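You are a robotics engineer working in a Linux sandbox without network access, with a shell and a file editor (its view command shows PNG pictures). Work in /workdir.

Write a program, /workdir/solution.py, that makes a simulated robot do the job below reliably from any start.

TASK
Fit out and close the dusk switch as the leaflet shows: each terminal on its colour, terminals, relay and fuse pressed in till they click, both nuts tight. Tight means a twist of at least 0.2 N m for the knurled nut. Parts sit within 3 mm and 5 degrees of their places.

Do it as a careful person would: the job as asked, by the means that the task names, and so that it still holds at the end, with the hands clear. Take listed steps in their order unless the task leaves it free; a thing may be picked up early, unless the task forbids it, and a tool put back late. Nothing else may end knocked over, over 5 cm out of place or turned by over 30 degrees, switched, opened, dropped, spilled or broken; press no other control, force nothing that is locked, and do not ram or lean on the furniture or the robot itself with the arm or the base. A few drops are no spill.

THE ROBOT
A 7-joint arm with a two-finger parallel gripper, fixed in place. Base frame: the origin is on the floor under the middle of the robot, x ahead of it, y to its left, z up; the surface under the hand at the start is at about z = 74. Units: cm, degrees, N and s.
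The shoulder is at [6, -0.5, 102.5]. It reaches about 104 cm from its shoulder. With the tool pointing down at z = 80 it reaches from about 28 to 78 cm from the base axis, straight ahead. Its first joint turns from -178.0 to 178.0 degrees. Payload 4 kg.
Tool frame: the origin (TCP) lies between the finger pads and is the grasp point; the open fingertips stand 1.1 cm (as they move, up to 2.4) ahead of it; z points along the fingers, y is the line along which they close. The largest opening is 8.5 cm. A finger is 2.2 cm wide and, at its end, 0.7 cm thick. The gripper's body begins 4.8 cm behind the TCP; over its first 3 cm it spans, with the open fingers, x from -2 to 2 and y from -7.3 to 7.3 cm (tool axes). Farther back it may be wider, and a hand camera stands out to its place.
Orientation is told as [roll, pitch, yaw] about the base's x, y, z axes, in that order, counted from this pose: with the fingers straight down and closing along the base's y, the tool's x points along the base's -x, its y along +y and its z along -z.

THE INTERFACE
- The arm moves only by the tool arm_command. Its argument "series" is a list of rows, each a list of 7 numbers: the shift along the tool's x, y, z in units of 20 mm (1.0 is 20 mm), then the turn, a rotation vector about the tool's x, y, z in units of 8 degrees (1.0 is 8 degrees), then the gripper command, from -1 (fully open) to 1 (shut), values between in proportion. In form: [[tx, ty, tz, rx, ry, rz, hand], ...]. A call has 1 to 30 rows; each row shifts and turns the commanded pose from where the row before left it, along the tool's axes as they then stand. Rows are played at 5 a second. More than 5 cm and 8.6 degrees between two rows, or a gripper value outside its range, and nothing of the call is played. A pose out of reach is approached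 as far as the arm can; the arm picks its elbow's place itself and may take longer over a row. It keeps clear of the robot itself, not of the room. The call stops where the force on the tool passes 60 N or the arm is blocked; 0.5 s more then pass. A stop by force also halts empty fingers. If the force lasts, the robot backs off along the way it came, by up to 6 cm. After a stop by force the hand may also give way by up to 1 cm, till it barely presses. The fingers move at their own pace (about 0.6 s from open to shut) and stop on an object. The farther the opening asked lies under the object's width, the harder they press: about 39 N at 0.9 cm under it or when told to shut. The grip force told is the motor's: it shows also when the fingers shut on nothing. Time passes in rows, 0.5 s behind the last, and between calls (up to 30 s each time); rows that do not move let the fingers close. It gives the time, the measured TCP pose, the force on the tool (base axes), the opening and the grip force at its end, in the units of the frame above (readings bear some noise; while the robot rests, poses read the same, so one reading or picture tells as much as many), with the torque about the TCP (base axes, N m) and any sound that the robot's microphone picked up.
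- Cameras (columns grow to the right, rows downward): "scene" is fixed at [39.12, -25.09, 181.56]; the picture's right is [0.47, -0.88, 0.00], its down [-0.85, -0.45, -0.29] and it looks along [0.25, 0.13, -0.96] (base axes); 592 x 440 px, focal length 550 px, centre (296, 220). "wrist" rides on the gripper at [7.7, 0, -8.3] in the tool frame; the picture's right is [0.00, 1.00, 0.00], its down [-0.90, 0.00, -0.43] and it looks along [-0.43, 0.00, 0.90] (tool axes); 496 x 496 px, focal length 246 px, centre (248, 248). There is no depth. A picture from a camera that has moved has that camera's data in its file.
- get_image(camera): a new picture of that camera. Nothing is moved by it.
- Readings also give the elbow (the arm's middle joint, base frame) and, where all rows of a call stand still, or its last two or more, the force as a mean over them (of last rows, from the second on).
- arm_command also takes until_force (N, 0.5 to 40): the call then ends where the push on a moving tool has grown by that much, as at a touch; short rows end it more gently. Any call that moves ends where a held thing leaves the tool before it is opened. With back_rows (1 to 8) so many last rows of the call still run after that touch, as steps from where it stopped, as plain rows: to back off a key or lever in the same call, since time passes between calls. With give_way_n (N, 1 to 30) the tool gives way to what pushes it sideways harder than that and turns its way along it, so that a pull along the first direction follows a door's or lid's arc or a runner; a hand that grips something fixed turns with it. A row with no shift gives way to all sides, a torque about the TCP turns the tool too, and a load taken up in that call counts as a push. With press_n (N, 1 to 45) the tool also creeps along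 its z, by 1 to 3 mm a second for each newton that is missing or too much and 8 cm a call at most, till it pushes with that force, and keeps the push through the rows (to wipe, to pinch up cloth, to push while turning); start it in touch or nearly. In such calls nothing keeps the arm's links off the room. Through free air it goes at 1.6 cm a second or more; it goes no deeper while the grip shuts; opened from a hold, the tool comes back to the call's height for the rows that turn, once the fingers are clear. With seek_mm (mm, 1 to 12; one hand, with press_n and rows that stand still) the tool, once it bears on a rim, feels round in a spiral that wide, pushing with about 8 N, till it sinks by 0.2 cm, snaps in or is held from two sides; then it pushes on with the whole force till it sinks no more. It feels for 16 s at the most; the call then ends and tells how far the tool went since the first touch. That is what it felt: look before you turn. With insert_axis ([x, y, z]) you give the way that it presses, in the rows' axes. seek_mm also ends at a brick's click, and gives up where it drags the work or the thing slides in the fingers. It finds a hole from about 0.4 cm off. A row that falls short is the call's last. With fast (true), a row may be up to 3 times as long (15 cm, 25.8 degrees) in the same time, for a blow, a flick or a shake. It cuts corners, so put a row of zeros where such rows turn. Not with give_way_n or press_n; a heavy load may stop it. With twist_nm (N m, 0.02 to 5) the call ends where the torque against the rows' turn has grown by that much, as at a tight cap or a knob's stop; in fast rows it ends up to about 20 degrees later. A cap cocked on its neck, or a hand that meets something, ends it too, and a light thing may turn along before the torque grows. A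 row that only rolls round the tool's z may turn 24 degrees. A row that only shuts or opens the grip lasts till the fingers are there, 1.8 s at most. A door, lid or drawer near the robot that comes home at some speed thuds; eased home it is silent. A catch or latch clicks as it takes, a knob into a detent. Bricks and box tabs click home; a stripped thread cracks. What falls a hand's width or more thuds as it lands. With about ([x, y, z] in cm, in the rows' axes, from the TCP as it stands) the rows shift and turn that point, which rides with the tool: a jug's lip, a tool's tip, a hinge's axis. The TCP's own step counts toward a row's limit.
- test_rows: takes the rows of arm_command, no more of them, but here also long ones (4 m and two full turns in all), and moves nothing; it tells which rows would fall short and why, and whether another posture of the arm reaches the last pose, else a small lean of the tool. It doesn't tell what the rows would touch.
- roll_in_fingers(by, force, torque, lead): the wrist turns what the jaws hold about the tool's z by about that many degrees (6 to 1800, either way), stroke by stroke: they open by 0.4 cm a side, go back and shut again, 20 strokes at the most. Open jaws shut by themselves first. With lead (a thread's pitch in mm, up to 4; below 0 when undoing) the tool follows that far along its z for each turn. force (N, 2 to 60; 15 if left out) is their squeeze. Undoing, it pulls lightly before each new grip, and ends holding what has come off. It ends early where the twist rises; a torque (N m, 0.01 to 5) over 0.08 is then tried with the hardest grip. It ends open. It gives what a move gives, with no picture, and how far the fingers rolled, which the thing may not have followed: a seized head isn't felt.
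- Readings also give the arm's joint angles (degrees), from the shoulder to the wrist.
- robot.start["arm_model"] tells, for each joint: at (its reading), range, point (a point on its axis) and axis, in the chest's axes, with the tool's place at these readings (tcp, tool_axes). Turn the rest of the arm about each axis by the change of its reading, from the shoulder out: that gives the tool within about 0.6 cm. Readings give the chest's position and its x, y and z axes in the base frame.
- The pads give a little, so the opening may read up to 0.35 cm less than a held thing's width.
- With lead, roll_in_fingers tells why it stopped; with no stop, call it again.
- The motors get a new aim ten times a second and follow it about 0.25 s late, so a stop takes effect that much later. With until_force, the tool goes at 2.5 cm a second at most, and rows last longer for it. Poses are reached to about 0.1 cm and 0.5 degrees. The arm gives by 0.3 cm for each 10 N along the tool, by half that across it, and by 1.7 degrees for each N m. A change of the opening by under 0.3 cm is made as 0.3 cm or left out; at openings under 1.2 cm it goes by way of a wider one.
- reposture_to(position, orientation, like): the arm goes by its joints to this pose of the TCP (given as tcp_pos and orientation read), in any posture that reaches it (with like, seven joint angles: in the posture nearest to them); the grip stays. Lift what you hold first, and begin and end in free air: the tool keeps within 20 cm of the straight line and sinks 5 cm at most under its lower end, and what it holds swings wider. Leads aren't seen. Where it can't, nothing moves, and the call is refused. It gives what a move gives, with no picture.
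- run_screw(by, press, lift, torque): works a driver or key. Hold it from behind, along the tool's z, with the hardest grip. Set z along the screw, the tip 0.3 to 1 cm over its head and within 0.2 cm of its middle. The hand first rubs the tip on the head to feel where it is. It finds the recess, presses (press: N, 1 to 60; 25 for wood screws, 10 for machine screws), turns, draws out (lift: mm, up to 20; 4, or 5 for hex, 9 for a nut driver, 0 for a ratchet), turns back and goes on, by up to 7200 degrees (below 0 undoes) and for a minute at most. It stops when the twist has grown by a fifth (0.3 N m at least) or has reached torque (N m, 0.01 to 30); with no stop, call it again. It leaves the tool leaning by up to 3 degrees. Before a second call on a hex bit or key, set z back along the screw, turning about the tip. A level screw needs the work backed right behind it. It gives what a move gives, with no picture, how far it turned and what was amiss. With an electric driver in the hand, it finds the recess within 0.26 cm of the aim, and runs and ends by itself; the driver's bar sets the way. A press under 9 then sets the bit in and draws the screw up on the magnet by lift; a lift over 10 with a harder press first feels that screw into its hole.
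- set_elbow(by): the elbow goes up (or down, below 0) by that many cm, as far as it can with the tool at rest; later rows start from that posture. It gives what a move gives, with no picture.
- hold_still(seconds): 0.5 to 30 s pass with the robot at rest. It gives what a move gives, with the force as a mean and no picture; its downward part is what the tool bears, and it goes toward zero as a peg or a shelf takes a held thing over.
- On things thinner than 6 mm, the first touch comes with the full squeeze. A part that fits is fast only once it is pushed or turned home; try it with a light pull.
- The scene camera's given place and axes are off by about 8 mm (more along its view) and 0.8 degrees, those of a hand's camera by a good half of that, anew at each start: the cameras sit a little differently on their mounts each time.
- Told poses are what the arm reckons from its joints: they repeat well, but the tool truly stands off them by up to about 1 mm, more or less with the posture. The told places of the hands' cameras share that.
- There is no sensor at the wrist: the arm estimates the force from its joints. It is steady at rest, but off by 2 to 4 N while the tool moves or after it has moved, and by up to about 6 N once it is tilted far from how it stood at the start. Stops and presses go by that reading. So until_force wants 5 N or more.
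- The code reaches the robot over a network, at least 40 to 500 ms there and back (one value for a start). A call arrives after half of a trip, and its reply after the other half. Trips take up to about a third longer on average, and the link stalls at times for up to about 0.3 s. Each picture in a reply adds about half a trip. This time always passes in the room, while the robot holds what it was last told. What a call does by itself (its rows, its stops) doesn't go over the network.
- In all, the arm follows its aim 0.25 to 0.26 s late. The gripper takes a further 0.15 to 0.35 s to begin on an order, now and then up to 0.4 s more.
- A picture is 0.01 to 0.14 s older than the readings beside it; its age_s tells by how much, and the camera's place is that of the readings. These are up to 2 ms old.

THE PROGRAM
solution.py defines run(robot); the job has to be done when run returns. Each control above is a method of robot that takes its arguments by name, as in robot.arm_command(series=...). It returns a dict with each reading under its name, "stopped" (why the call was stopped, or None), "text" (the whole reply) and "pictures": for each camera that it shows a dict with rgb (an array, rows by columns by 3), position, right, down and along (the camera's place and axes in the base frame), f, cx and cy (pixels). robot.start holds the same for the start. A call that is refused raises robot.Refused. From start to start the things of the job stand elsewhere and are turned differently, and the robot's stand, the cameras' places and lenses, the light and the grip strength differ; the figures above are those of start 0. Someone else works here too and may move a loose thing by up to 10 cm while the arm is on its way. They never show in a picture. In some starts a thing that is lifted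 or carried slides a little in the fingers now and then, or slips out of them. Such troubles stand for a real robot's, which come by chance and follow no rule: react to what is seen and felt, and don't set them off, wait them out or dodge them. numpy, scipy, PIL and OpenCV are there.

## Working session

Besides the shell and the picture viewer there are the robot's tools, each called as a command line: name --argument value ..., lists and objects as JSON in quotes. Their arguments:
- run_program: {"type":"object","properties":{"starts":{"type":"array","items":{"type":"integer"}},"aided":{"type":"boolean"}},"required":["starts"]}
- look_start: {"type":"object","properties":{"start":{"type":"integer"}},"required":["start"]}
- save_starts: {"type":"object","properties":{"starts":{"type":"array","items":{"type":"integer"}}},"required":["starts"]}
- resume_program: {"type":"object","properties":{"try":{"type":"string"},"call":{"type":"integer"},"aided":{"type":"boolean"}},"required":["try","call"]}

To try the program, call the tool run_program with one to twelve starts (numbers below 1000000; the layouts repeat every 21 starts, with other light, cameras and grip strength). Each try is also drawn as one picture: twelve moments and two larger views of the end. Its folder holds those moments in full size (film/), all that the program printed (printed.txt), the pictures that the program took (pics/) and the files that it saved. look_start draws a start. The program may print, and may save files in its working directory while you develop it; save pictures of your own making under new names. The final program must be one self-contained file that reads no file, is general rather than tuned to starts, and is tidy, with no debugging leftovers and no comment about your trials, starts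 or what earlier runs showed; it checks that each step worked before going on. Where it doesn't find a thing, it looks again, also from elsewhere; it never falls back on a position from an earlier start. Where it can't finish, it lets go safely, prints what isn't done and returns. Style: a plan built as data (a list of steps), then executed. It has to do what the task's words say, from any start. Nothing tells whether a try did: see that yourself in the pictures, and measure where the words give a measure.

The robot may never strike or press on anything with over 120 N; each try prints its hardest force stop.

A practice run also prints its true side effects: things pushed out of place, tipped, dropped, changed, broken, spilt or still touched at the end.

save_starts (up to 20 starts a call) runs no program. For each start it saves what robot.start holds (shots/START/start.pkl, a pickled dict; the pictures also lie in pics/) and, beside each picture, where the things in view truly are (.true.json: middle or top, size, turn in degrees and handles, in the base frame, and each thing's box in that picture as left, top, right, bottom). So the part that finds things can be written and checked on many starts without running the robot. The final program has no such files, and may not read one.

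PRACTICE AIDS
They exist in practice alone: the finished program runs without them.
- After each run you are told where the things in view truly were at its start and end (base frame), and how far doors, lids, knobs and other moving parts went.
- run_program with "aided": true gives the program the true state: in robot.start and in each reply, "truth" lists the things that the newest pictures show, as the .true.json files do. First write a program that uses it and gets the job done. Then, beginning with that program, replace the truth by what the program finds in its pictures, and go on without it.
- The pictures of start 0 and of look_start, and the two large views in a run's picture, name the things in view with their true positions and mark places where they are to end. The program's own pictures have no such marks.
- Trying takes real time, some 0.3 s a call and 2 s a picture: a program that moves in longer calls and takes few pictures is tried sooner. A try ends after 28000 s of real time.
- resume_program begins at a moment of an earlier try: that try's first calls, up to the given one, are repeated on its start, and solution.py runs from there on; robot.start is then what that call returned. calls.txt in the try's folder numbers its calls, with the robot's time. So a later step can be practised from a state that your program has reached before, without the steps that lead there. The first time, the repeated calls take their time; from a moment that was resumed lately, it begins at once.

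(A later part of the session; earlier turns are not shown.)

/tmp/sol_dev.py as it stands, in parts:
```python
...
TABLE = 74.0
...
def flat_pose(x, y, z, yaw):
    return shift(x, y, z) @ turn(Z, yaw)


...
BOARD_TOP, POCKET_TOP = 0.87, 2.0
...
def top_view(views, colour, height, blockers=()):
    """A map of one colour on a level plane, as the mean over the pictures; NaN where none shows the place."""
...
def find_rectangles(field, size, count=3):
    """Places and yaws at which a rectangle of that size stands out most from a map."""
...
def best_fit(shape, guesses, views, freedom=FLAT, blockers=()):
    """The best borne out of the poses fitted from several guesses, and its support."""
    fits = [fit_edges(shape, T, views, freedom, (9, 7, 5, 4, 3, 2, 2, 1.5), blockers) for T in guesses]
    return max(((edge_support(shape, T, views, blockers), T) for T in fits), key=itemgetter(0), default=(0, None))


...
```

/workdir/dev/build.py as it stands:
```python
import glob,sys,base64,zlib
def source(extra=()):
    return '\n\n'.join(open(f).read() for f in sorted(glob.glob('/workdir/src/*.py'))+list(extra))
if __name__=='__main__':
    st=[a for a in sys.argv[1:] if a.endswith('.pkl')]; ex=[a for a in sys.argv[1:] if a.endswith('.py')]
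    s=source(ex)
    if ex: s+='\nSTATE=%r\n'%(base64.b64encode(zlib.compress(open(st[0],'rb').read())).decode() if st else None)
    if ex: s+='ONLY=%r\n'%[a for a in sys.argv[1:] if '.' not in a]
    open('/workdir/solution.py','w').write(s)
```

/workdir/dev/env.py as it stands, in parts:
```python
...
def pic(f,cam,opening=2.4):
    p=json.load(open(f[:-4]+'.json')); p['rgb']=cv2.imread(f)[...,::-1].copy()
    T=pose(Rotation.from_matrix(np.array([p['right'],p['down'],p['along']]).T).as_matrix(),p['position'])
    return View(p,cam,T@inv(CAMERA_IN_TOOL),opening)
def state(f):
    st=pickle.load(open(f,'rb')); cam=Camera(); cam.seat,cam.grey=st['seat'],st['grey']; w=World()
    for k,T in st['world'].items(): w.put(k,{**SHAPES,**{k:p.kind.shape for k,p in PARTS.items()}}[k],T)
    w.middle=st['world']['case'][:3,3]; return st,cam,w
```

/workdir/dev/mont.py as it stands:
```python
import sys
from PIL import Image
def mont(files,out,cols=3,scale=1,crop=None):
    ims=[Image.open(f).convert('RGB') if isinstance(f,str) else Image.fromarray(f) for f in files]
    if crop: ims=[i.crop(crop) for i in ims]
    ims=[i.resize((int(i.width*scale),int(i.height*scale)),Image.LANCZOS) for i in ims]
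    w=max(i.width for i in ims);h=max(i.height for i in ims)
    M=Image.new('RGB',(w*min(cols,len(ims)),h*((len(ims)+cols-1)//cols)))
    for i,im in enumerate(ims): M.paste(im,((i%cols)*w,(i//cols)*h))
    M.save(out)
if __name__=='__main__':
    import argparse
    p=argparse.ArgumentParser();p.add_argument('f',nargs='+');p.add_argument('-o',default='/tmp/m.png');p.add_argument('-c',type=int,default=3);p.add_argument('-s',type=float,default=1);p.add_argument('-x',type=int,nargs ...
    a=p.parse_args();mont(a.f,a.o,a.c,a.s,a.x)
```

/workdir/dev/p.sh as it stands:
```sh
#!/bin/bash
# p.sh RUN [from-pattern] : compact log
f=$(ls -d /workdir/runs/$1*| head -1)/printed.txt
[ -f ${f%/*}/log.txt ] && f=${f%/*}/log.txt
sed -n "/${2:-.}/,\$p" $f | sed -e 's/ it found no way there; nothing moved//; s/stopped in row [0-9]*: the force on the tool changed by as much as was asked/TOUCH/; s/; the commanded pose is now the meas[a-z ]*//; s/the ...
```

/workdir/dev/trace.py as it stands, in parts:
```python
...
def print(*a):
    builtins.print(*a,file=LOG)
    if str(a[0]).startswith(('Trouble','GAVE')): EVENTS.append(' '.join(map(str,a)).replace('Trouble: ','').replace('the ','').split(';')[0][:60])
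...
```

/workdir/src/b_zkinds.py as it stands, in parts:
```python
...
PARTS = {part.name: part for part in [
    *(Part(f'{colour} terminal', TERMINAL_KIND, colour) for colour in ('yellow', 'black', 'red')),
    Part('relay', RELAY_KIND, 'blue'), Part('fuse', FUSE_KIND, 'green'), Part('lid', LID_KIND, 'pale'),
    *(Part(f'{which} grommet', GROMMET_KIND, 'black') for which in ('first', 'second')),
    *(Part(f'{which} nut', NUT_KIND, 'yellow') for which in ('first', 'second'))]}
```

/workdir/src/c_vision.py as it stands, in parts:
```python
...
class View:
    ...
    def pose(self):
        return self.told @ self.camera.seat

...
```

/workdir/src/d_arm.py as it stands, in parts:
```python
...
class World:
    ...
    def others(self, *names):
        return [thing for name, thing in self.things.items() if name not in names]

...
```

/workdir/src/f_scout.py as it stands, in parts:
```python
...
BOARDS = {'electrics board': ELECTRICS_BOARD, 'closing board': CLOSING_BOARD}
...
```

run_program --starts '[0,3,10,11,12,13,14,15,16,17,18,19]' --aided true

```text
start 0: the program ran to its end; ended at 722 s after 371 calls; force stops 0; side effects: none; picture: runs/021_start0/film.png
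truly, at the start (base frame, cm): dusk switch case middle [59.5, -12.5, 78.0], turned -118.0 degrees; slide-in grommet middle [62.0, -26.2, 75.2], turned -175.0 degrees; slide-in grommet middle [72.8, -29.3, 75.9], turned -15.0 degrees; sensor lid middle [72.8, -45.7, 77.6], turned 102.0 degrees; rail terminal middle [63.9, 22.9, 75.2], turned 89.0 degrees; rail terminal middle [73.4, 11.9, 75.5], turned -27.0 degrees; rail terminal middle [72.1, 7.4, 75.5], turned 88.0 degrees; plug-in relay middle [64.3, 17.7, 76.0], turned 46.0 degrees; plug-in fuse middle [58.7, 12.3, 76.5], turned -91.0 degrees; knurled nut middle [49.1, -28.7, 75.1], turned -100.0 degrees; knurled nut middle [58.5, -33.9, 75.6], turned 85.0 degrees
truly, at the end (base frame, cm): dusk switch case middle [59.5, -12.5, 78.0], turned -118.0 degrees; slide-in grommet middle [62.0, -26.2, 75.2], turned -175.0 degrees; slide-in grommet middle [72.8, -29.3, 75.9], turned -15.0 degrees; sensor lid middle [72.8, -45.7, 77.6], turned 102.0 degrees; rail terminal middle [61.2, -9.1, 77.1], turned 62.0 degrees; rail terminal middle [60.5, -10.6, 77.1], turned 62.0 degrees; rail terminal middle [39.0, 14.8, 75.5], turned 110.0 degrees; plug-in relay middle [64.3, 17.7, 76.0], turned 46.0 degrees; plug-in fuse middle [58.7, 12.3, 76.5], turned -91.0 degrees; knurled nut middle [49.1, -28.7, 75.1], turned -100.0 degrees; knurled nut middle [58.5, -33.9, 75.6], turned 85.0 degrees; electrics board middle [63.5, 11.1, 75.0], turned -91.0 degrees
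CRASH ValueError('need at least one array to concatenate')
yellow terminal isn't where it was

start 3: the program ran to its end; ended at 2492 s after 1030 calls; force stops 0; side effects: none; picture: runs/021_start3/film.png
truly, at the start (base frame, cm): dusk switch case middle [63.3, -15.4, 78.0], turned -172.0 degrees; slide-in grommet middle [56.9, -32.0, 75.9], turned -47.0 degrees; slide-in grommet middle [65.4, -26.1, 75.2], turned 180.0 degrees; sensor lid middle [63.2, -49.8, 77.6], turned -141.0 degrees; rail terminal middle [76.4, 6.4, 75.5], turned -152.0 degrees; rail terminal middle [69.0, 20.2, 75.5], turned 75.0 degrees; rail terminal middle [57.3, 3.2, 75.5], turned -145.0 degrees; plug-in relay middle [79.7, 11.4, 76.0], turned -3.0 degrees; plug-in fuse middle [61.6, -1.1, 75.3], turned -173.0 degrees; knurled nut middle [81.4, -27.2, 75.1], turned -32.0 degrees; knurled nut middle [54.7, -27.1, 75.1], turned -178.0 degrees
truly, at the end (base frame, cm): dusk switch case middle [63.3, -15.4, 78.0], turned -172.0 degrees; slide-in grommet middle [56.5, -16.3, 77.0], turned -172.0 degrees; sensor lid middle [63.2, -15.4, 80.7], turned -172.0 degrees; knurled nut middle [64.1, -20.9, 81.5], turned -116.0 degrees; knurled nut middle [62.5, -9.8, 81.5], turned 145.0 degrees; electrics board middle [67.6, 10.3, 75.0], turned -90.0 degrees
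fitted 10 calls 1030 clock 2491.4 cpu 68.445875759

start 10: the program ran to its end; ended at 3378 s after 1560 calls; force stops 0; side effects: none; picture: runs/021_start10/film.png
truly, at the start (base frame, cm): dusk switch case middle [51.9, -13.1, 78.0], turned 10.0 degrees; slide-in grommet middle [52.5, -46.8, 75.9], turned 33.0 degrees; slide-in grommet middle [43.8, -38.2, 74.6], turned 44.0 degrees; sensor lid middle [62.7, -35.3, 77.6], turned 83.0 degrees; rail terminal middle [58.1, 1.1, 75.5], turned -10.0 degrees; rail terminal middle [71.0, 3.5, 75.5], turned -41.0 degrees; rail terminal middle [50.7, -1.5, 75.1], turned -93.0 degrees; plug-in relay middle [45.8, 1.4, 76.0], turned -59.0 degrees; plug-in fuse middle [66.1, 0.7, 75.3], turned 74.0 degrees; knurled nut middle [46.9, -30.0, 75.6], turned -45.0 degrees; knurled nut middle [44.3, -42.3, 75.1], turned 107.0 degrees; closing board middle [59.4, -39.3, 74.4], turned -92.0 degrees
truly, at the end (base frame, cm): dusk switch case middle [51.9, -13.1, 78.0], turned 10.0 degrees; slide-in grommet middle [52.5, -46.8, 75.9], turned 33.0 degrees; slide-in grommet middle [43.8, -38.2, 74.6], turned 44.0 degrees; sensor lid middle [62.7, -35.3, 77.6], turned 83.0 degrees; rail terminal middle [58.2, 1.0, 75.5], turned -6.0 degrees; rail terminal middle [44.4, 17.0, 75.9], turned -118.0 degrees; rail terminal middle [50.8, -2.0, 75.1], turned -93.0 degrees; plug-in relay middle [45.9, 1.2, 76.0], turned -58.0 degrees; plug-in fuse middle [66.2, 0.6, 75.3], turned 75.0 degrees; knurled nut middle [46.9, -30.0, 75.6], turned -45.0 degrees; knurled nut middle [44.3, -42.3, 75.1], turned 107.0 degrees; electrics board middle [58.9, 10.2, 75.0], turned -93.0 degrees
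fitted 0 calls 1536 clock 3377.9 cpu 167.794275875
black terminal can't be turned upright | arm fell short of a pose | black terminal can't be turned upright | arm fell short of a pose | arm fell short of a pose | black terminal isn't where it was | black terminal isn't where it was | black terminal can't be turned upright | GAVE UP black terminal

start 11: the program ran to its end; ended at 1779 s after 878 calls; force stops 0; side effects: none; picture: runs/021_start11/film.png
truly, at the start (base frame, cm): dusk switch case middle [56.1, -13.5, 78.0], turned 69.0 degrees; slide-in grommet middle [69.5, -30.6, 75.9], turned 22.0 degrees; slide-in grommet middle [66.9, -38.2, 75.9], turned 172.0 degrees; sensor lid middle [62.5, -50.7, 77.6], turned 90.0 degrees; rail terminal middle [54.3, 18.1, 75.5], turned 162.0 degrees; rail terminal middle [60.2, 16.5, 75.5], turned 119.0 degrees; rail terminal middle [62.8, 22.6, 75.5], turned 69.0 degrees; plug-in relay middle [58.4, 8.8, 76.0], turned 29.0 degrees; plug-in fuse middle [44.8, 1.2, 75.3], turned 175.0 degrees; knurled nut middle [55.5, -34.1, 75.6], turned -45.0 degrees; knurled nut middle [45.2, -45.2, 75.6], turned -68.0 degrees; closing board middle [59.3, -40.2, 74.4], turned -92.0 degrees
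truly, at the end (base frame, cm): dusk switch case middle [56.1, -13.5, 78.0], turned 69.0 degrees; slide-in grommet middle [53.7, -19.8, 77.0], turned -111.0 degrees; sensor lid middle [56.2, -13.5, 80.7], turned 69.0 degrees; knurled nut middle [61.3, -15.5, 81.5], turned -56.0 degrees; knurled nut middle [50.9, -11.5, 81.5], turned -140.0 degrees; electrics board middle [54.2, 14.0, 75.0], turned -73.0 degrees; dusk switch leaflet middle [86.0, -10.6, 87.3], turned -92.0 degrees
fitted 10 calls 877 clock 1778.5 cpu 42.051158466

start 12: the program ran to its end; ended at 2066 s after 893 calls; force stops 0; side effects: none; picture: runs/021_start12/film.png
truly, at the start (base frame, cm): dusk switch case middle [66.1, -18.7, 78.0], turned -67.0 degrees; slide-in grommet middle [63.6, -41.5, 75.9], turned 23.0 degrees; slide-in grommet middle [62.5, -34.2, 75.9], turned -143.0 degrees; sensor lid middle [75.6, -42.9, 77.6], turned 93.0 degrees; rail terminal middle [58.6, -0.9, 75.5], turned -83.0 degrees; rail terminal middle [83.6, 8.0, 75.1], turned -12.0 degrees; rail terminal middle [54.7, -3.4, 75.5], turned 177.0 degrees; plug-in relay middle [76.7, 11.4, 76.0], turned -5.0 degrees; plug-in fuse middle [73.6, 6.3, 75.3], turned 166.0 degrees; knurled nut middle [57.0, -34.9, 75.6], turned -40.0 degrees; knurled nut middle [55.6, -44.1, 75.6], turned -76.0 degrees; electrics board middle [68.3, 6.4, 75.0], turned -91.0 degrees
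truly, at the end (base frame, cm): dusk switch case middle [66.1, -18.7, 78.0], turned -67.0 degrees; slide-in grommet middle [63.4, -12.5, 77.0], turned 113.0 degrees; sensor lid middle [66.1, -18.7, 80.7], turned -67.0 degrees; knurled nut middle [60.9, -21.0, 81.5], turned -60.0 degrees; knurled nut middle [71.2, -16.5, 81.5], turned -94.0 degrees; electrics board middle [68.3, 6.4, 75.0], turned -91.0 degrees
fitted 10 calls 893 clock 2065.8 cpu 48.292809766

start 13: the program ran to its end; ended at 1874 s after 870 calls; force stops 0; side effects: none; picture: runs/021_start13/film.png
truly, at the start (base frame, cm): dusk switch case middle [63.3, 0.2, 78.0], turned 42.0 degrees; slide-in grommet middle [69.5, -17.1, 75.9], turned -36.0 degrees; slide-in grommet middle [61.0, -20.4, 75.9], turned -149.0 degrees; sensor lid middle [62.9, -32.2, 77.6], turned -179.0 degrees; rail terminal middle [52.9, 14.4, 75.3], turned -92.0 degrees; rail terminal middle [74.6, 30.5, 75.5], turned -21.0 degrees; rail terminal middle [49.2, 15.8, 75.5], turned -102.0 degrees; plug-in relay middle [65.9, 25.5, 76.0], turned 20.0 degrees; plug-in fuse middle [73.8, 20.6, 75.3], turned 83.0 degrees; knurled nut middle [50.0, -31.7, 75.6], turned -23.0 degrees; knurled nut middle [49.7, -21.4, 75.6], turned 163.0 degrees; closing board middle [61.7, -27.5, 74.4], turned -88.0 degrees
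truly, at the end (base frame, cm): dusk switch case middle [63.2, 0.2, 78.0], turned 42.0 degrees; slide-in grommet middle [58.3, -4.4, 77.0], turned -137.0 degrees; sensor lid middle [63.3, 0.2, 80.7], turned -138.0 degrees; knurled nut middle [59.5, 4.4, 81.5], turned -88.0 degrees; knurled nut middle [67.0, -3.9, 81.5], turned -108.0 degrees; electrics board middle [61.0, 25.8, 75.0], turned -92.0 degrees
fitted 10 calls 869 clock 1874.3 cpu 43.545295573
lid isn't where it was

start 14: the program ran to its end; ended at 1982 s after 964 calls; force stops 0; side effects: none; picture: runs/021_start14/film.png
truly, at the start (base frame, cm): dusk switch case middle [66.2, -16.6, 78.0], turned -11.0 degrees; slide-in grommet middle [50.6, -35.9, 75.9], turned 119.0 degrees; slide-in grommet middle [70.5, -30.7, 75.2], turned -170.0 degrees; sensor lid middle [70.2, -53.2, 77.6], turned -51.0 degrees; rail terminal middle [59.7, -3.8, 75.5], turned -108.0 degrees; rail terminal middle [74.6, 4.4, 75.5], turned 166.0 degrees; rail terminal middle [73.0, 15.9, 75.5], turned 78.0 degrees; plug-in relay middle [65.7, -2.3, 76.0], turned 130.0 degrees; plug-in fuse middle [62.5, 7.1, 75.3], turned -140.0 degrees; knurled nut middle [77.1, -38.2, 75.6], turned -133.0 degrees; knurled nut middle [49.1, -44.0, 75.1], turned 71.0 degrees; electrics board middle [64.0, 6.1, 75.0], turned -90.0 degrees
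truly, at the end (base frame, cm): dusk switch case middle [66.2, -16.6, 78.0], turned -12.0 degrees; slide-in grommet middle [59.5, -15.3, 77.0], turned 168.0 degrees; sensor lid middle [66.2, -16.6, 80.7], turned -12.0 degrees; knurled nut middle [67.3, -11.1, 81.5], turned 110.0 degrees; knurled nut middle [65.1, -22.1, 81.5], turned 52.0 degrees; electrics board middle [63.9, 6.1, 75.0], turned -90.0 degrees
fitted 10 calls 964 clock 1981.5 cpu 45.57213488

start 15: the program ran to its end; ended at 1959 s after 892 calls; force stops 0; side effects: none; picture: runs/021_start15/film.png
truly, at the start (base frame, cm): dusk switch case middle [67.9, -5.9, 78.0], turned -22.0 degrees; slide-in grommet middle [49.7, -37.3, 75.9], turned 165.0 degrees; slide-in grommet middle [50.5, -22.1, 75.0], turned 90.0 degrees; sensor lid middle [69.9, -43.8, 77.6], turned 140.0 degrees; rail terminal middle [77.6, 9.8, 75.5], turned 12.0 degrees; rail terminal middle [62.8, 28.1, 75.1], turned 102.0 degrees; rail terminal middle [52.7, 5.7, 75.5], turned -74.0 degrees; plug-in relay middle [58.3, 6.4, 76.0], turned 170.0 degrees; plug-in fuse middle [77.0, 14.6, 75.3], turned -58.0 degrees; knurled nut middle [74.0, -26.4, 75.6], turned -47.0 degrees; knurled nut middle [58.7, -25.5, 75.6], turned 148.0 degrees; closing board middle [62.3, -35.2, 74.4], turned -94.0 degrees
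truly, at the end (base frame, cm): dusk switch case middle [67.9, -5.9, 78.0], turned -22.0 degrees; slide-in grommet middle [61.7, -3.3, 77.0], turned 158.0 degrees; sensor lid middle [67.9, -5.8, 80.7], turned 158.0 degrees; knurled nut middle [70.0, -0.7, 81.5], turned 146.0 degrees; electrics board middle [63.9, 16.1, 75.0], turned -90.0 degrees
fitted 10 calls 890 clock 1959.3 cpu 43.645822069

start 16: the program ran to its end; ended at 2248 s after 1020 calls; force stops 0; side effects: none; picture: runs/021_start16/film.png
truly, at the start (base frame, cm): dusk switch case middle [61.5, -13.6, 78.0], turned -94.0 degrees; slide-in grommet middle [54.9, -52.2, 75.2], turned -4.0 degrees; slide-in grommet middle [43.0, -31.0, 74.6], turned 136.0 degrees; sensor lid middle [61.6, -32.8, 77.6], turned 165.0 degrees; rail terminal middle [63.3, 2.3, 75.4], turned -85.0 degrees; rail terminal middle [45.0, 9.2, 75.5], turned -37.0 degrees; rail terminal middle [70.3, 7.3, 75.5], turned -5.0 degrees; plug-in relay middle [57.5, 19.0, 76.0], turned 135.0 degrees; plug-in fuse middle [58.0, 8.1, 75.3], turned -60.0 degrees; knurled nut middle [67.4, -47.9, 75.6], turned -11.0 degrees; knurled nut middle [46.8, -47.6, 75.6], turned 89.0 degrees; closing board middle [59.0, -39.0, 74.4], turned -90.0 degrees; dusk switch leaflet middle [86.3, -14.1, 87.3], turned -90.0 degrees
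truly, at the end (base frame, cm): dusk switch case middle [61.5, -13.6, 78.0], turned -94.0 degrees; sensor lid middle [61.5, -13.5, 80.7], turned 86.0 degrees; knurled nut middle [67.1, -13.9, 81.5], turned 74.0 degrees; knurled nut middle [55.9, -13.2, 81.5], turned 156.0 degrees; electrics board middle [56.5, 13.1, 75.0], turned -85.0 degrees
fitted 10 calls 1020 clock 2247.9 cpu 50.407350745

start 17: the program ran to its end; ended at 2706 s after 1095 calls; force stops 0; side effects: none; picture: runs/021_start17/film.png
truly, at the start (base frame, cm): dusk switch case middle [55.6, -7.5, 78.0], turned 25.0 degrees; slide-in grommet middle [43.2, -36.3, 74.6], turned -98.0 degrees; slide-in grommet middle [52.8, -23.3, 75.9], turned -114.0 degrees; sensor lid middle [63.9, -31.7, 77.6], turned 77.0 degrees; rail terminal middle [55.6, 27.6, 75.5], turned 107.0 degrees; rail terminal middle [58.7, 13.4, 75.5], turned 22.0 degrees; rail terminal middle [62.2, 27.5, 75.5], turned -147.0 degrees; plug-in relay middle [68.6, 25.9, 76.0], turned 104.0 degrees; plug-in fuse middle [67.4, 10.8, 75.3], turned 168.0 degrees; knurled nut middle [65.5, -44.4, 75.6], turned 8.0 degrees; knurled nut middle [49.0, -30.2, 75.6], turned -148.0 degrees; closing board middle [59.0, -34.0, 74.4], turned -90.0 degrees
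truly, at the end (base frame, cm): dusk switch case middle [55.6, -7.5, 78.0], turned 25.0 degrees; slide-in grommet middle [49.4, -10.3, 77.0], turned -156.0 degrees; sensor lid middle [55.6, -7.5, 80.7], turned 25.0 degrees; knurled nut middle [53.3, -2.4, 81.5], turned -52.0 degrees; knurled nut middle [57.9, -12.6, 81.5], turned -144.0 degrees; electrics board middle [58.4, 18.4, 75.0], turned -84.0 degrees; dusk switch leaflet middle [86.0, -7.6, 87.3], turned -90.0 degrees
fitted 10 calls 1094 clock 2705.3 cpu 69.581598054
arm didn't arrive: held thing left tool | fuse isn't where it was | arm didn't arrive: held thing left tool

start 18: the program ran to its end; ended at 1919 s after 942 calls; force stops 0; side effects: none; picture: runs/021_start18/film.png
truly, at the start (base frame, cm): dusk switch case middle [57.6, -4.7, 78.0], turned 7.0 degrees; slide-in grommet middle [45.1, -28.3, 75.9], turned 141.0 degrees; slide-in grommet middle [70.3, -25.6, 75.9], turned 99.0 degrees; sensor lid middle [66.7, -36.4, 77.6], turned -97.0 degrees; rail terminal middle [68.3, 20.1, 75.5], turned -8.0 degrees; rail terminal middle [55.9, 16.8, 75.5], turned 141.0 degrees; rail terminal middle [55.4, 24.5, 75.5], turned 131.0 degrees; plug-in relay middle [59.8, 31.8, 76.0], turned 37.0 degrees; plug-in fuse middle [64.3, 20.3, 75.3], turned 22.0 degrees; knurled nut middle [57.3, -21.7, 75.6], turned -44.0 degrees; knurled nut middle [63.0, -17.5, 75.1], turned 20.0 degrees; electrics board middle [56.8, 21.3, 75.0], turned -107.0 degrees
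truly, at the end (base frame, cm): dusk switch case middle [57.6, -4.7, 78.0], turned 7.0 degrees; slide-in grommet middle [50.8, -5.5, 77.0], turned 6.0 degrees; sensor lid middle [57.6, -4.8, 80.7], turned 7.0 degrees; knurled nut middle [58.3, -10.3, 81.5], turned 11.0 degrees; knurled nut middle [56.9, 0.8, 81.5], turned -40.0 degrees; electrics board middle [56.8, 21.3, 75.0], turned -107.0 degrees; dusk switch leaflet middle [85.1, 1.3, 87.3], turned -90.0 degrees; closing board middle [59.0, -29.7, 74.4], turned -87.0 degrees
fitted 10 calls 942 clock 1919.0 cpu 45.200834947

start 19: the program ran to its end; ended at 1537 s after 866 calls; force stops 0; side effects: none; picture: runs/021_start19/film.png
truly, at the start (base frame, cm): dusk switch case middle [59.2, -32.4, 78.0], turned -105.0 degrees; slide-in grommet middle [60.4, -53.6, 75.9], turned 82.0 degrees; slide-in grommet middle [49.4, -51.1, 75.9], turned -50.0 degrees; sensor lid middle [67.2, -67.1, 77.6], turned 69.0 degrees; rail terminal middle [72.5, -4.4, 75.5], turned -178.0 degrees; rail terminal middle [65.4, -9.8, 75.5], turned -166.0 degrees; rail terminal middle [49.6, -19.1, 74.6], turned -37.0 degrees; plug-in relay middle [65.2, -1.7, 76.0], turned 148.0 degrees; plug-in fuse middle [76.2, 0.2, 75.3], turned 168.0 degrees; knurled nut middle [73.9, -48.2, 75.6], turned -2.0 degrees; knurled nut middle [57.9, -48.1, 75.6], turned 34.0 degrees
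truly, at the end (base frame, cm): dusk switch case middle [59.2, -32.4, 78.0], turned -105.0 degrees; slide-in grommet middle [61.0, -25.9, 77.0], turned -105.0 degrees; slide-in grommet middle [57.5, -38.9, 77.0], turned -105.0 degrees; sensor lid middle [67.2, -67.1, 77.6], turned 69.0 degrees; rail terminal middle [60.2, -28.7, 77.1], turned 75.0 degrees; rail terminal middle [59.8, -30.3, 77.1], turned -105.0 degrees; rail terminal middle [59.3, -32.0, 77.1], turned -106.0 degrees; plug-in relay middle [59.9, -35.7, 77.7], turned -105.0 degrees; plug-in fuse middle [56.3, -34.7, 77.4], turned -105.0 degrees; knurled nut middle [73.9, -48.2, 75.6], turned -2.0 degrees; knurled nut middle [57.9, -48.1, 75.6], turned 34.0 degrees; closing board middle [61.9, -57.1, 74.4], turned -89.0 degrees; dusk switch leaflet middle [90.8, -43.2, 87.3], turned -92.0 degrees; electrics board middle [63.5, -8.2, 75.0], turned -97.0 degrees
solution.py:280: RuntimeWarning: invalid value encountered in sqrt
  return np.sqrt(5.75 ** 2 - (opening / 2 - 0.55) ** 2) - 3.3
solution.py:136: RuntimeWarning: invalid value encountered in cast
  counts = np.maximum(1, np.round(lengths / spacing - 1)).astype(int)
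CRASH ValueError('repeats may not contain negative values.')
relay isn't where it was
```

```bash
cd /workdir; W=200 dev/p.sh 021_start0 | tail -32; echo ------; W=200 dev/p.sh 021_start19 | tail -34
```

```text
#350 sight yellowT d[0.01 -0. 0.] ry0.4 e0.91 true[0.02 0. -0.07] tilt90/90
#355 sight yellowT d[-0.29 -0.01 0.13] ry-1.5 e0.76 true[0.01 -0.06 0.03] tilt2/2
#361 sight yellowT d[-0.01 -0. -0.] ry0.1 e0.72 true[-0.03 -0.01 0.01] tilt0/0
#368 identify yellow [38.94 14.86 75.47] no
#368 inspect yellowT GONE from [38.94 14.86 75.47]
Trouble: the yellowT isn't where it was
Traceback (most recent call last):
 File "solution.py", line 1930, in run
 try: run_(robot)
 ~~~~^^^^^^^
 File "solution.py", line 1927, in run_
 if (not ONLY or step.part.name.split()[-1] in ONLY) and step.part.name not in job.scout.fitted and not job.persist(functools.partial(job.do,step)): print('GAVE UP',step.part.name); break
 ~~~~~~~~~~~^^^^^^^^^^^^^^^^^^^^^^^^^^^^^^^^
 File "solution.py", line 1776, in persist
 self.scout.survey()
 ~~~~~~~~~~~~~~~~~^^
 File "solution.py", line 1273, in survey
 if not self.still_there('case', views):
 ~~~~~~~~~~~~~~~~^^^^^^^^^^^^^^^
 File "solution.py", line 1857, in g
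 r=f(self,*a,**k)
 File "solution.py", line 1141, in still_there
 support, T = best_fit(thing.shape, [thing.pose], views, blockers=self.world.others(name))
 ~~~~~~~~^^^^^^^^^^^^^^^^^^^^^^^^^^^^^^^^^^^^^^^^^^^^^^^^^^^^^^^^^^^^^^^^^^^^
 File "solution.py", line 969, in best_fit
 fits = [fit_edges(shape, T, views, freedom, (9, 7, 5, 4, 3, 2, 2, 1.5), blockers) for T in guesses]
 ~~~~~~~~~^^^^^^^^^^^^^^^^^^^^^^^^^^^^^^^^^^^^^^^^^^^^^^^^^^^^^^^^^^^^^^^^
 File "solution.py", line 564, in fit_edges
 J, offsets, weights = map(np.concatenate, (rows, offsets, weights))
 ^^^^^^^^^^^^^^^^^^^
ValueError: need at least one array to concatenate

------
 move = self.planner.next_move(part, seats)
 File "solution.py", line 1857, in g
 r=f(self,*a,**k)
 File "solution.py", line 1365, in next_move
 return self.fetch(part, T)
 ~~~~~~~~~~^^^^^^^^^
 File "solution.py", line 1401, in fetch
 if self.can_grip(part, tool, width, margin):
 ~~~~~~~~~~~~~^^^^^^^^^^^^^^^^^^^^^^^^^^^
 File "solution.py", line 1464, in can_grip
 and self.effort(tool) < EASY and self.hand_fits(part, tool, width, margin))
 ~~~~~~~~~~~~~~^^^^^^^^^^^^^^^^^^^^^^^^^^^
 File "solution.py", line 1458, in hand_fits
 self.known_fits[key] = all(self.world.clearance(hand_shape(round(opening, 1)), T, [part.name], least) >= least
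 ~~~^^^^^^^^^^^^^^^^^^^^^^^^^^^^^^^^^^^^^^^^^^^^^^^^^^^^^^^^^^^^^^^^^^^^^^^^^^^^^^^^^^^^
 for T, least in places for opening in (width + 2 * play, width))
 ^^^^^^^^^^^^^^^^^^^^^^^^^^^^^^^^^^^^^^^^^^^^^^^^^^^^^^^^^^^^^^^^
 File "solution.py", line 1458, in <genexpr>
 self.known_fits[key] = all(self.world.clearance(hand_shape(round(opening, 1)), T, [part.name], least) >= least
 ~~~~~~~~~~^^^^^^^^^^^^^^^^^^^
 File "solution.py", line 294, in hand_shape
 return Shape(finger_solids(opening) + [
 block(0, 0, 4.2, opening + 7.4, tip - 7.5, tip - 4.4), block(0, 0, 4.6, 14.8, -9.5, -4.6),
 rod(0, 0, 4.6, -14, -7.6), rod(0, 0, 5.2, -36, -14), box(4, 10.6, -2.8, 2.8, -13, -6.9),
 box(0, 8.5, -5.2, 5.2, -20, -13)], spacing=0.5)
 File "solution.py", line 137, in __init__
 self.owner = np.repeat(np.arange(len(counts)), counts)
 ~~~~~~~~~^^^^^^^^^^^^^^^^^^^^^^^^^^^^^^^^
 return _wrapfunc(a, 'repeat', repeats, axis=axis)
 return bound(*args, **kwds)
ValueError: repeats may not contain negative values.
```

```bash
cd /workdir; W=180 dev/p.sh 021_start10 | head -70
```

```text
#37 inspect lid m0.92/2 d[-0.1 -0.02 0.11] lean0.0 true[0.09 -0.01 0.02] tilt0
#37 round: case support 0.75 [0.03 0.34] missing all
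#50 identify yellow [50.8 -1.6 74.9] yellowT lean80 true[0.01 0.07 -0.1] tilt79
#60 identify yellow [44. -42.4 74.9] first nut lean42 true[0.05 0.01 -0.04] tilt42
#70 identify yellow [46.8 -30. 75.7] second nut lean0 true[0.11 -0.01 -0.04] tilt0
#83 identify black [71.6 3.2 74.9] blackT lean90 true[0.05 0.07 -0.05] tilt90
#92 identify black [43.6 -38.4 74.9] first grommet lean90 true[0.09 0.1 -0.11] tilt90
#111 identify black [52.8 -47.2 74.9] no
#122 identify black [44. 2. 74.9] no
#132 identify black [44.4 -0.8 76.5] no
#142 identify black [26.8 -40. 76.5] no
#153 identify red [58.4 0.8 74.9] redT lean90 true[0.04 0.02 -0.03] tilt90
#170 identify blue [45.2 1.2 76.5] relay lean90 true[0.05 0.05 -0.02] tilt90
#179 identify green [66.8 0.4 74.9] fuse lean90 true[0.09 0.04 -0.11] tilt90
#188 round: case support 0.82 [0.06 0.02] missing ['second grommet']
#206 identify black [52.8 -46.8 74.9] second grommet lean0 true[0.07 0.07 -0.03] tilt0
{'yellow': -0.4, 'black': -2.1, 'red': -3.8} []
== survey #206 clock 551 cpu 80
#214 inspect blackT m0.90/2 d[-0.02 0.01 -0.] lean90.0 true[0.07 0.06 -0.05] tilt90
plan blackT at[70.93 3.44 75.55] lean90 w2.6/3.8/3.8 tilt 25>65 goal[45. 16.92 75.5] lean0 1s
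#227 sight blackT d[-0.02 -0.03 0.] ry0.7 e0.85 true[0.06 0.09 -0.07] tilt90/89
#232 sight blackT d[-0.01 0. 0.] ry0.3 e0.89 true[0.03 0.17 -0.03] tilt1/1
 #237 arm_ {'until_force': 7} [45.85 14.97 77.54] F [1. 1. 1.] w 2.6 TOUCH
#255 identify black [45.06 16.93 76.44] blackT lean90 true[-0.03 0.06 -0.04] tilt90
#255 inspect blackT m0.99/5 d[-3.34 1.51 -1.8] lean90.0 true[-0.03 0.06 -0.04] tilt90
plan blackT at[41.73 18.44 74.64] lean90 w3.0/4.2/4.2 tilt 0>0 goal[45. 16.92 74.6] lean90 0s
#267 sight blackT d[-0.04 -0. 0.] ry1.7 e0.70 true[-0.02 0.1 -0.04] tilt90/90
#271 sight blackT d[-0.01 -0. -0.] ry-0.1 e0.62 true[-0. 0.1 -0.07] tilt90/90
 #276 arm_ {'until_force': 7} [45.1 17. 77.57] F [-0. -0. 0.] w 3.0 TOUCH
#290 identify black [45.06 16.96 75.55] blackT lean109 true[0.05 0.1 -0.06] tilt109
#290 inspect blackT m0.91/4 d[-0.41 0.13 -0.2] lean109.5 true[0.05 0.1 -0.06] tilt109
plan blackT at[44.65 17.1 75.36] lean109 w2.6/3.8/3.8 tilt 66>45 goal[45. 16.92 75.5] lean0 0s
#303 sight blackT d[0.01 -0. -0.] ry0.5 e0.70 true[0.05 0.12 -0.05] tilt109/110
 REFUSED reposture_to from [54. 58. -21. 129. 88. 83. 160.] [42. 17. 82.] to [28. 15. 0. 88. 0. 77. 66.] [43. 19. 105.]
 REFUSED reposture_to from [40. 36. -11. 109. 44. 80. 113.] [40. 8. 92.] to [28. 15. 0. 88. 0. 77. 66.] [43. 19. 105.]
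 REFUSED reposture_to from [40. 36. -11. 109. 44. 80. 113.] [40. 8. 92.] to [28. 15. 0. 88. 0. 77. 66.] [43. 19. 105.]
 REFUSED reposture_to from [40. 36. -11. 109. 44. 80. 113.] [40. 8. 92.] to [28. 15. 0. 88. 0. 77. 66.] [43. 19. 105.]
 REFUSED reposture_to from [54. 46. -25. 133. 81. 83. 168.] [40. 16. 89.] to [28. 15. 0. 88. 0. 77. 66.] [43. 19. 105.]
#311 sight blackT d[0.08 0. 0.01] ry0.8 e0.70 true[-0.1 0.1 -0.02] tilt0/1
 #316 arm_ {'until_force': 7} [46.48 15.75 77.93] F [-1. 1. -0.] w 2.6 TOUCH
#331 identify black [45.03 16.94 76.42] blackT lean90 true[0.03 0.04 -0.05] tilt90
#331 inspect blackT m1.01/4 d[-2.06 0.01 -1.77] lean90.0 true[0.03 0.04 -0.05] tilt90
plan blackT at[42.97 16.96 74.65] lean90 w2.6/3.8/3.8 tilt 25>65 goal[45. 16.92 75.5] lean0 0s
#345 sight blackT d[-0.02 0. 0.] ry0.5 e0.93 true[0.07 0.13 -0.06] tilt90/89
#350 sight blackT d[0.01 -0.02 0.] ry0.1 e0.91 true[-0.03 0.13 -0.02] tilt1/0
 #355 arm_ {'until_force': 7} [45.87 14.83 77.53] F [2. 1. 1.] w 2.6 TOUCH
#370 identify black [45.06 16.87 76.41] blackT lean90 true[0.01 0.06 -0.04] tilt90
#370 inspect blackT m1.00/4 d[-3.37 0.97 -1.77] lean90.0 true[0.01 0.06 -0.04] tilt90
plan blackT at[41.69 17.84 74.64] lean90 w3.0/4.2/4.2 tilt 0>0 goal[45. 16.92 74.6] lean90 0s
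#384 sight blackT d[-0.09 0. -0.] ry0.1 e0.74 true[0.04 0.12 -0.06] tilt90/90
#388 sight blackT d[0. 0. -0.] ry-0.2 e0.71 true[0.06 0.14 0.01] tilt90/90
 #393 arm_ {'until_force': 7} [45.1 17. 77.52] F [-1. -0. 2.] w 3.0 TOUCH
#407 identify black [45.01 16.87 75.54] blackT lean109 true[-0.01 0.09 -0.03] tilt108
#407 inspect blackT m0.92/4 d[-0.4 0.14 -0.21] lean109.4 true[-0.01 0.09 -0.03] tilt108
plan blackT at[44.61 17.01 75.33] lean109 w2.6/3.8/3.8 tilt 65>45 goal[45. 16.92 75.5] lean0 0s
#422 sight blackT d[0.03 -0. 0.] ry0.8 e0.74 true[-0. 0.1 -0.06] tilt108/110
 REFUSED reposture_to from [54. 58. -20. 129. 88. 82. 161.] [42. 17. 82.] to [28. 15. 0. 88. 0. 77. 66.] [43. 19. 105.]
 REFUSED reposture_to from [41. 37. -11. 108. 44. 80. 113.] [40. 8. 92.] to [28. 15. 0. 88. 0. 77. 66.] [43. 19. 105.]
 REFUSED reposture_to from [41. 37. -11. 108. 44. 80. 113.] [40. 8. 92.] to [28. 15. 0. 88. 0. 77. 66.] [43. 19. 105.]
 REFUSED reposture_to from [41. 37. -11. 108. 44. 80. 113.] [40. 8. 92.] to [28. 15. 0. 88. 0. 77. 66.] [43. 19. 105.]
 REFUSED reposture_to from [54. 46. -25. 132. 81. 83. 168.] [40. 16. 89.] to [28. 15. 0. 88. 0. 77. 66.] [43. 19. 105.]
#430 sight blackT d[0.07 -0. 0.] ry0.5 e0.72 true[-0.07 0.13 -0.05] tilt2/1
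 #435 arm_ {'until_force': 7} [46.57 15.63 77.99] F [2. 2. 1.] w 2.6 TOUCH
#450 identify black [45.06 16.85 76.43] blackT lean90 true[-0.03 0.09 -0.03] tilt90
#450 inspect blackT m1.04/4 d[-2.93 1.17 -1.8] lean90.0 true[-0.03 0.09 -0.03] tilt90
plan blackT at[42.13 18.01 74.63] lean90 w3.0/4.2/4.2 tilt 0>0 goal[45. 16.92 74.6] lean90 0s
#461 sight blackT d[-0.06 0. -0.] ry1.5 e0.69 true[-0.03 0.12 -0.02] tilt90/90
#466 sight blackT d[-0.02 -0. -0.] ry-0.4 e0.69 true[0.02 0.07 -0.06] tilt90/90
 #471 arm_ {'until_force': 7} [45.11 16.98 77.64] F [-1. 1. 1.] w 3.0 TOUCH
#485 identify black [45.04 16.9 75.58] blackT lean108 true[0.05 0.13 -0.01] tilt107
```

```bash
cd /workdir; W=190 dev/p.sh 021_start10 | grep -E "round:|Trouble" | head -20; echo; W=190 dev/p.sh 021_start0 | grep -B12 "#350 sight" | head -20; tail -12 runs/021_start0/calls.txt | cut -c1-260; echo; W=190 dev/p.sh 021_start19 | grep -B8 Traceback
```

```text
#37 round: case support 0.75 [0.03 0.34] missing all
#188 round: case support 0.82 [0.06 0.02] missing ['second grommet']
Trouble: the blackT can't be turned upright
#526 round: case support 0.70 [0.05 0.4] missing []
Trouble: the arm fell short of a pose
#648 round: case support 0.72 [0.06 0.21] missing []
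Trouble: the blackT can't be turned upright
#953 round: case support 0.74 [0.06 0.67] missing []
Trouble: the arm fell short of a pose
#1035 round: case support 0.73 [0.03 0.36] missing []
Trouble: the arm fell short of a pose
#1067 round: case support 0.72 [0.02 0.48] missing []
Trouble: the blackT isn't where it was
#1167 round: case support 0.75 [0.04 0.3] missing ['blackT']
Trouble: the blackT isn't where it was
#1234 round: case support 0.75 [0.04 0.37] missing ['blackT']
Trouble: the blackT can't be turned upright

 #296 arm_ {'press_n': 20} [61.48 -8.57 79.21] F [-5. 4. 19.] w 2.6 heard: snap
 #297 arm_ {'press_n': 2} [61.49 -8.57 79.21] F [1. 4. 2.] w 2.6 
 #298 arm_ [61.46 -8.57 79.11] F [-1. 2. -0.] w 3.77 
 #299 arm_ [61.45 -8.55 84.59] F [1. 2. -2.] w 3.77 
== redT #299 clock 574 cpu 34
#306 inspect yellowT m1.17/2 d[-0. -0.01 -0.02] lean90.0 true[0.02 -0.05 -0.06] tilt90
plan yellowT at[72.08 7.45 75.56] lean90 w3.0/4.2/4.2 tilt 0>0 goal[39. 26.78 74.6] lean90 1s
#319 sight yellowT d[-0.01 0. -0.] ry-0.7 e0.84 true[-0.06 -0. -0.06] tilt90/90
#325 sight yellowT d[0.01 0. -0.] ry-0.2 e0.81 true[0.02 0.03 -0.06] tilt90/90
 #330 arm_ {'until_force': 7} [39.12 26.72 76.7] F [0. 2. 1.] w 3.0 TOUCH
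#338 inspect yellowT m1.11/2 d[-0.06 0.1 0.05] lean90.0 true[0.1 -0.1 -0.15] tilt90
plan yellowT at[39. 26.8 74.75] lean90 w2.6/3.8/3.8 tilt 25>65 goal[39. 14.78 75.5] lean0 1s
#350 sight yellowT d[0.01 -0. 0.] ry0.4 e0.91 true[0.02 0. -0.07] tilt90/90
360 676.1 s arm_command
361 676.4 s get_image
362 677.5 s arm_command
363 678.4 s arm_command
364 679.4 s arm_command
365 680.3 s arm_command
366 682.4 s arm_command
367 684.3 s arm_command
368 686.0 s arm_command
369 718.0 s arm_command
370 720.3 s arm_command
371 721.8 s arm_command

 #849 arm_ {'until_force': 8} [60.97 -25.81 79.67] F [3. 4. -2.] w 1.24 TOUCH
 #850 arm_ {'press_n': 10} [60.98 -25.85 78.71] F [-1. 6. 10.] w 1.24 
 #851 arm_ {'press_n': 2} [60.98 -25.85 78.71] F [2. 4. 1.] w 1.24 
 #852 arm_ [61.02 -25.89 78.49] F [-0. 2. -0.] w 1.93 
 #853 arm_ [61. -25.9 84.12] F [1. 4. -1.] w 1.93 
#859 inspect second grommet m0.99/2 d[0.02 -0.02 0.] lean0.0 incase[-6.78 0.01 3.03] yaw0.3 true[-0. -0.04 0.01] tilt0
== second grommet #859 clock 1525 cpu 48
#866 inspect lid m1.19/2 d[0.02 -0. -0.] lean0.0 true[0.08 0.08 0.05] tilt0
Traceback (most recent call last):
```

```bash
cd /workdir; cat dev/near.py; ls runs/021_start10/pics | head -24 | tr '\n' ' '; ls runs/021_start0/pics | tail -8 | tr '\n' ' '; python3 dev/mont.py $(ls runs/021_start10/pics/*wrist.png | sort -V | sed -n 8,11p) -c 2 -s 0.9
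```

```text
# near.py RUN call1 call2 ... : montage of the wrist pictures taken at/after those call numbers
import sys,glob,json; from mont import mont
d=glob.glob('/workdir/runs/'+sys.argv[1]+'*')[0]; C=[l.split() for l in open(d+'/calls.txt') if l[0].isdigit()]
F=sorted(glob.glob(d+'/pics/*wrist.png'),key=lambda f:int(f.split('/')[-1].split('_')[0])); G=[int(c[0]) for c in C if c[3]=='get_image']
M=dict(zip(G[::-1],F[::-1])); out=[M[min(g for g in M if g>=int(a))] for a in sys.argv[2:]]; print(out)
mont(out,'/tmp/m.png',4,0.75 if len(out)>2 else 1.2,(0,0,496,410))
000_scene.json 000_scene.png 000_wrist.json 000_wrist.png 004_wrist.json 004_wrist.png 008_wrist.json 008_wrist.png 012_wrist.json 012_wrist.png 016_wrist.json 016_wrist.png 020_wrist.json 020_wrist.png 024_wrist.json 024_wrist.png 028_wrist.json 028_wrist.png 032_wrist.json 032_wrist.png 036_wrist.json 036_wrist.png 040_wrist.json 040_wrist.png 384_wrist.json 384_wrist.png 391_wrist.json 391_wrist.png 396_wrist.json 396_wrist.png 402_wrist.json 402_wrist.png 
```

View /tmp/m.png

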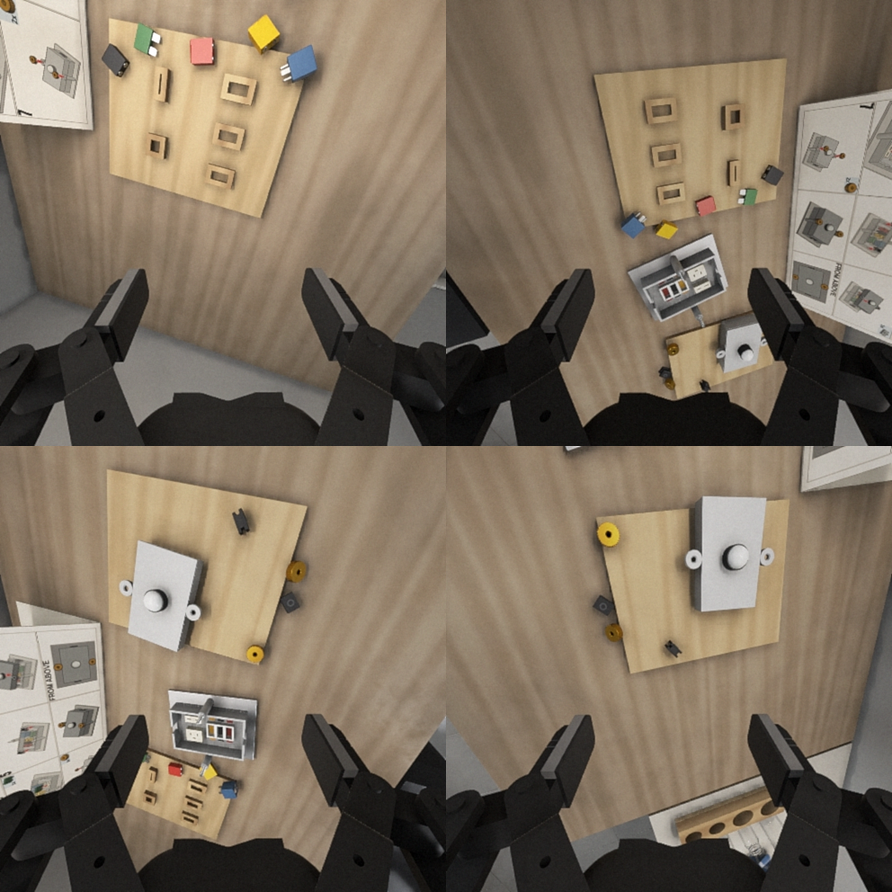

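```bash
cd /workdir/dev; cat tplan.py | head -40; cat > t1.py <<'E'
from env import *
for d in sorted(glob.glob('../runs/02[01]_*')):
    f=sorted(glob.glob(d+'/state_*.pkl'),key=lambda f:int(f.split('_')[-1][:-4]))[0]
    st,cam,w=state(f); print(d[8:],[k for k in ('leaflet','electrics board','closing board') if k not in w.things],end='; ')
print()
d='../runs/021_start10'; st,cam,w=state(d+'/state_206.pkl')
P=sorted(glob.glob(d+'/pics/*wrist.png'),key=lambda f:int(os.path.basename(f).split('_')[0]))
V=[pic(p,cam,8.5) for p in P[7:11]]
for k in list(w.things):
    if k not in('case','leaflet','lid'): print(k,w.things[k].pose[:3,3]) if 'board' in k else 0; del w.things[k]
tv=top_view(V,'board',TABLE+BOARD_TOP,w.others(*PARTS,*BOARDS))
pl=find_rectangles(tv,(22,28),4); print(pl,cam.grey)
for name,sh in BOARDS.items():
    print(name,[round(best_fit(sh,[flat_pose(x,y,TABLE,yaw+h)],V,blockers=w.others())[0],2) for x,y,yaw in pl for h in (0,180)])
cv2.imwrite('/tmp/m.png',cv2.resize(((np.nan_to_num(tv,nan=0)+1)*127).astype('u1'),None,fx=2,fy=2))
E
python3 t1.py
```

```text
from env import *
out=pickle.load(open('loc.pkl','rb')); start=pickle.load(open('/workdir/shots/0/start.pkl','rb'))
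SEATS={s.part.name:s.seat for s in make_plan(dict(zip(('yellow','black','red'),BAYS_X)))} or {'relay':shift(3,1.5,4.18),'fuse':shift(3,-2.2,3.88),'first grommet':shift(6.8,0,2.95),'second grommet':shift(-6.8,0,2.95),'lid':shift(0,0,4),'first nut':shift(0,5.6,7.75),'second nut':shift(0,-5.6,7.75)}
class A: pass
for d in RUNS:
    if len(sys.argv)>1 and d.split('start')[1] not in sys.argv[1].split(','): continue
    L,tr,cam,w=setup(d); a=A(); a.world=w; a.kinematics=Kinematics(start,w); pl=Planner(a)
    for (r,tag),(col,m,T) in out.items():
        if r==d and m>.8:
            p=[p for p in PARTS.values() if p.kind is NAMES[tag[0]][0] and p.colour==col and p.name not in w.things]
            if p: w.put(p[0].name,p[0].kind.shape,T)
    msg=[]
    for n,seat in SEATS.items():
        if n not in w.things: continue
        p=PARTS[n]; seat=w.things['case'].pose@seat; m=n.split()[-1][:4]+':'; t0=time.time()
        for i in range(5):
            T=w.things[n].pose
            try: mv=pl.next_move(p,[seat@t for t in p.kind.twins])
            except Trouble: m+='FAIL'; break
            m+='P'*mv.pinch+'%d>%d%s'%(round(lean(T@mv.grasp@DOWN)),round(lean(mv.goal@mv.grasp@DOWN)),{1.2:'',.9:'!',.6:'!!',.4:'!!!'}[round(mv.opening-mv.width,1)]+{1.2:'',.9:'?',.6:'??',.4:'???'}[round(mv.release-mv.width,1)])+(',' if not mv.final else ''); w.put(n,p.kind.shape,laid_level(p.kind,mv.goal,w) if mv.pinch else mv.goal)
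            if mv.final: break
        w.put(n,p.kind.shape,seat); msg.append(m+('(%ds)'%(time.time()-t0) if time.time()-t0>4 else ''))
    print(d.split('start')[1],*msg)
020_start1 []; 020_start2 []; 020_start4 []; 020_start5 []; 020_start6 []; 020_start7 []; 020_start8 []; 020_start9 []; 021_start0 []; 021_start10 ['electrics board', 'closing board']; 021_start11 []; 021_start12 []; 021_start13 []; 021_start14 []; 021_start15 []; 021_start16 []; 021_start17 []; 021_start18 []; 021_start19 []; 021_start3 []; 
[] [131.39 128.35 119.89]
electrics board []
closing board []
```

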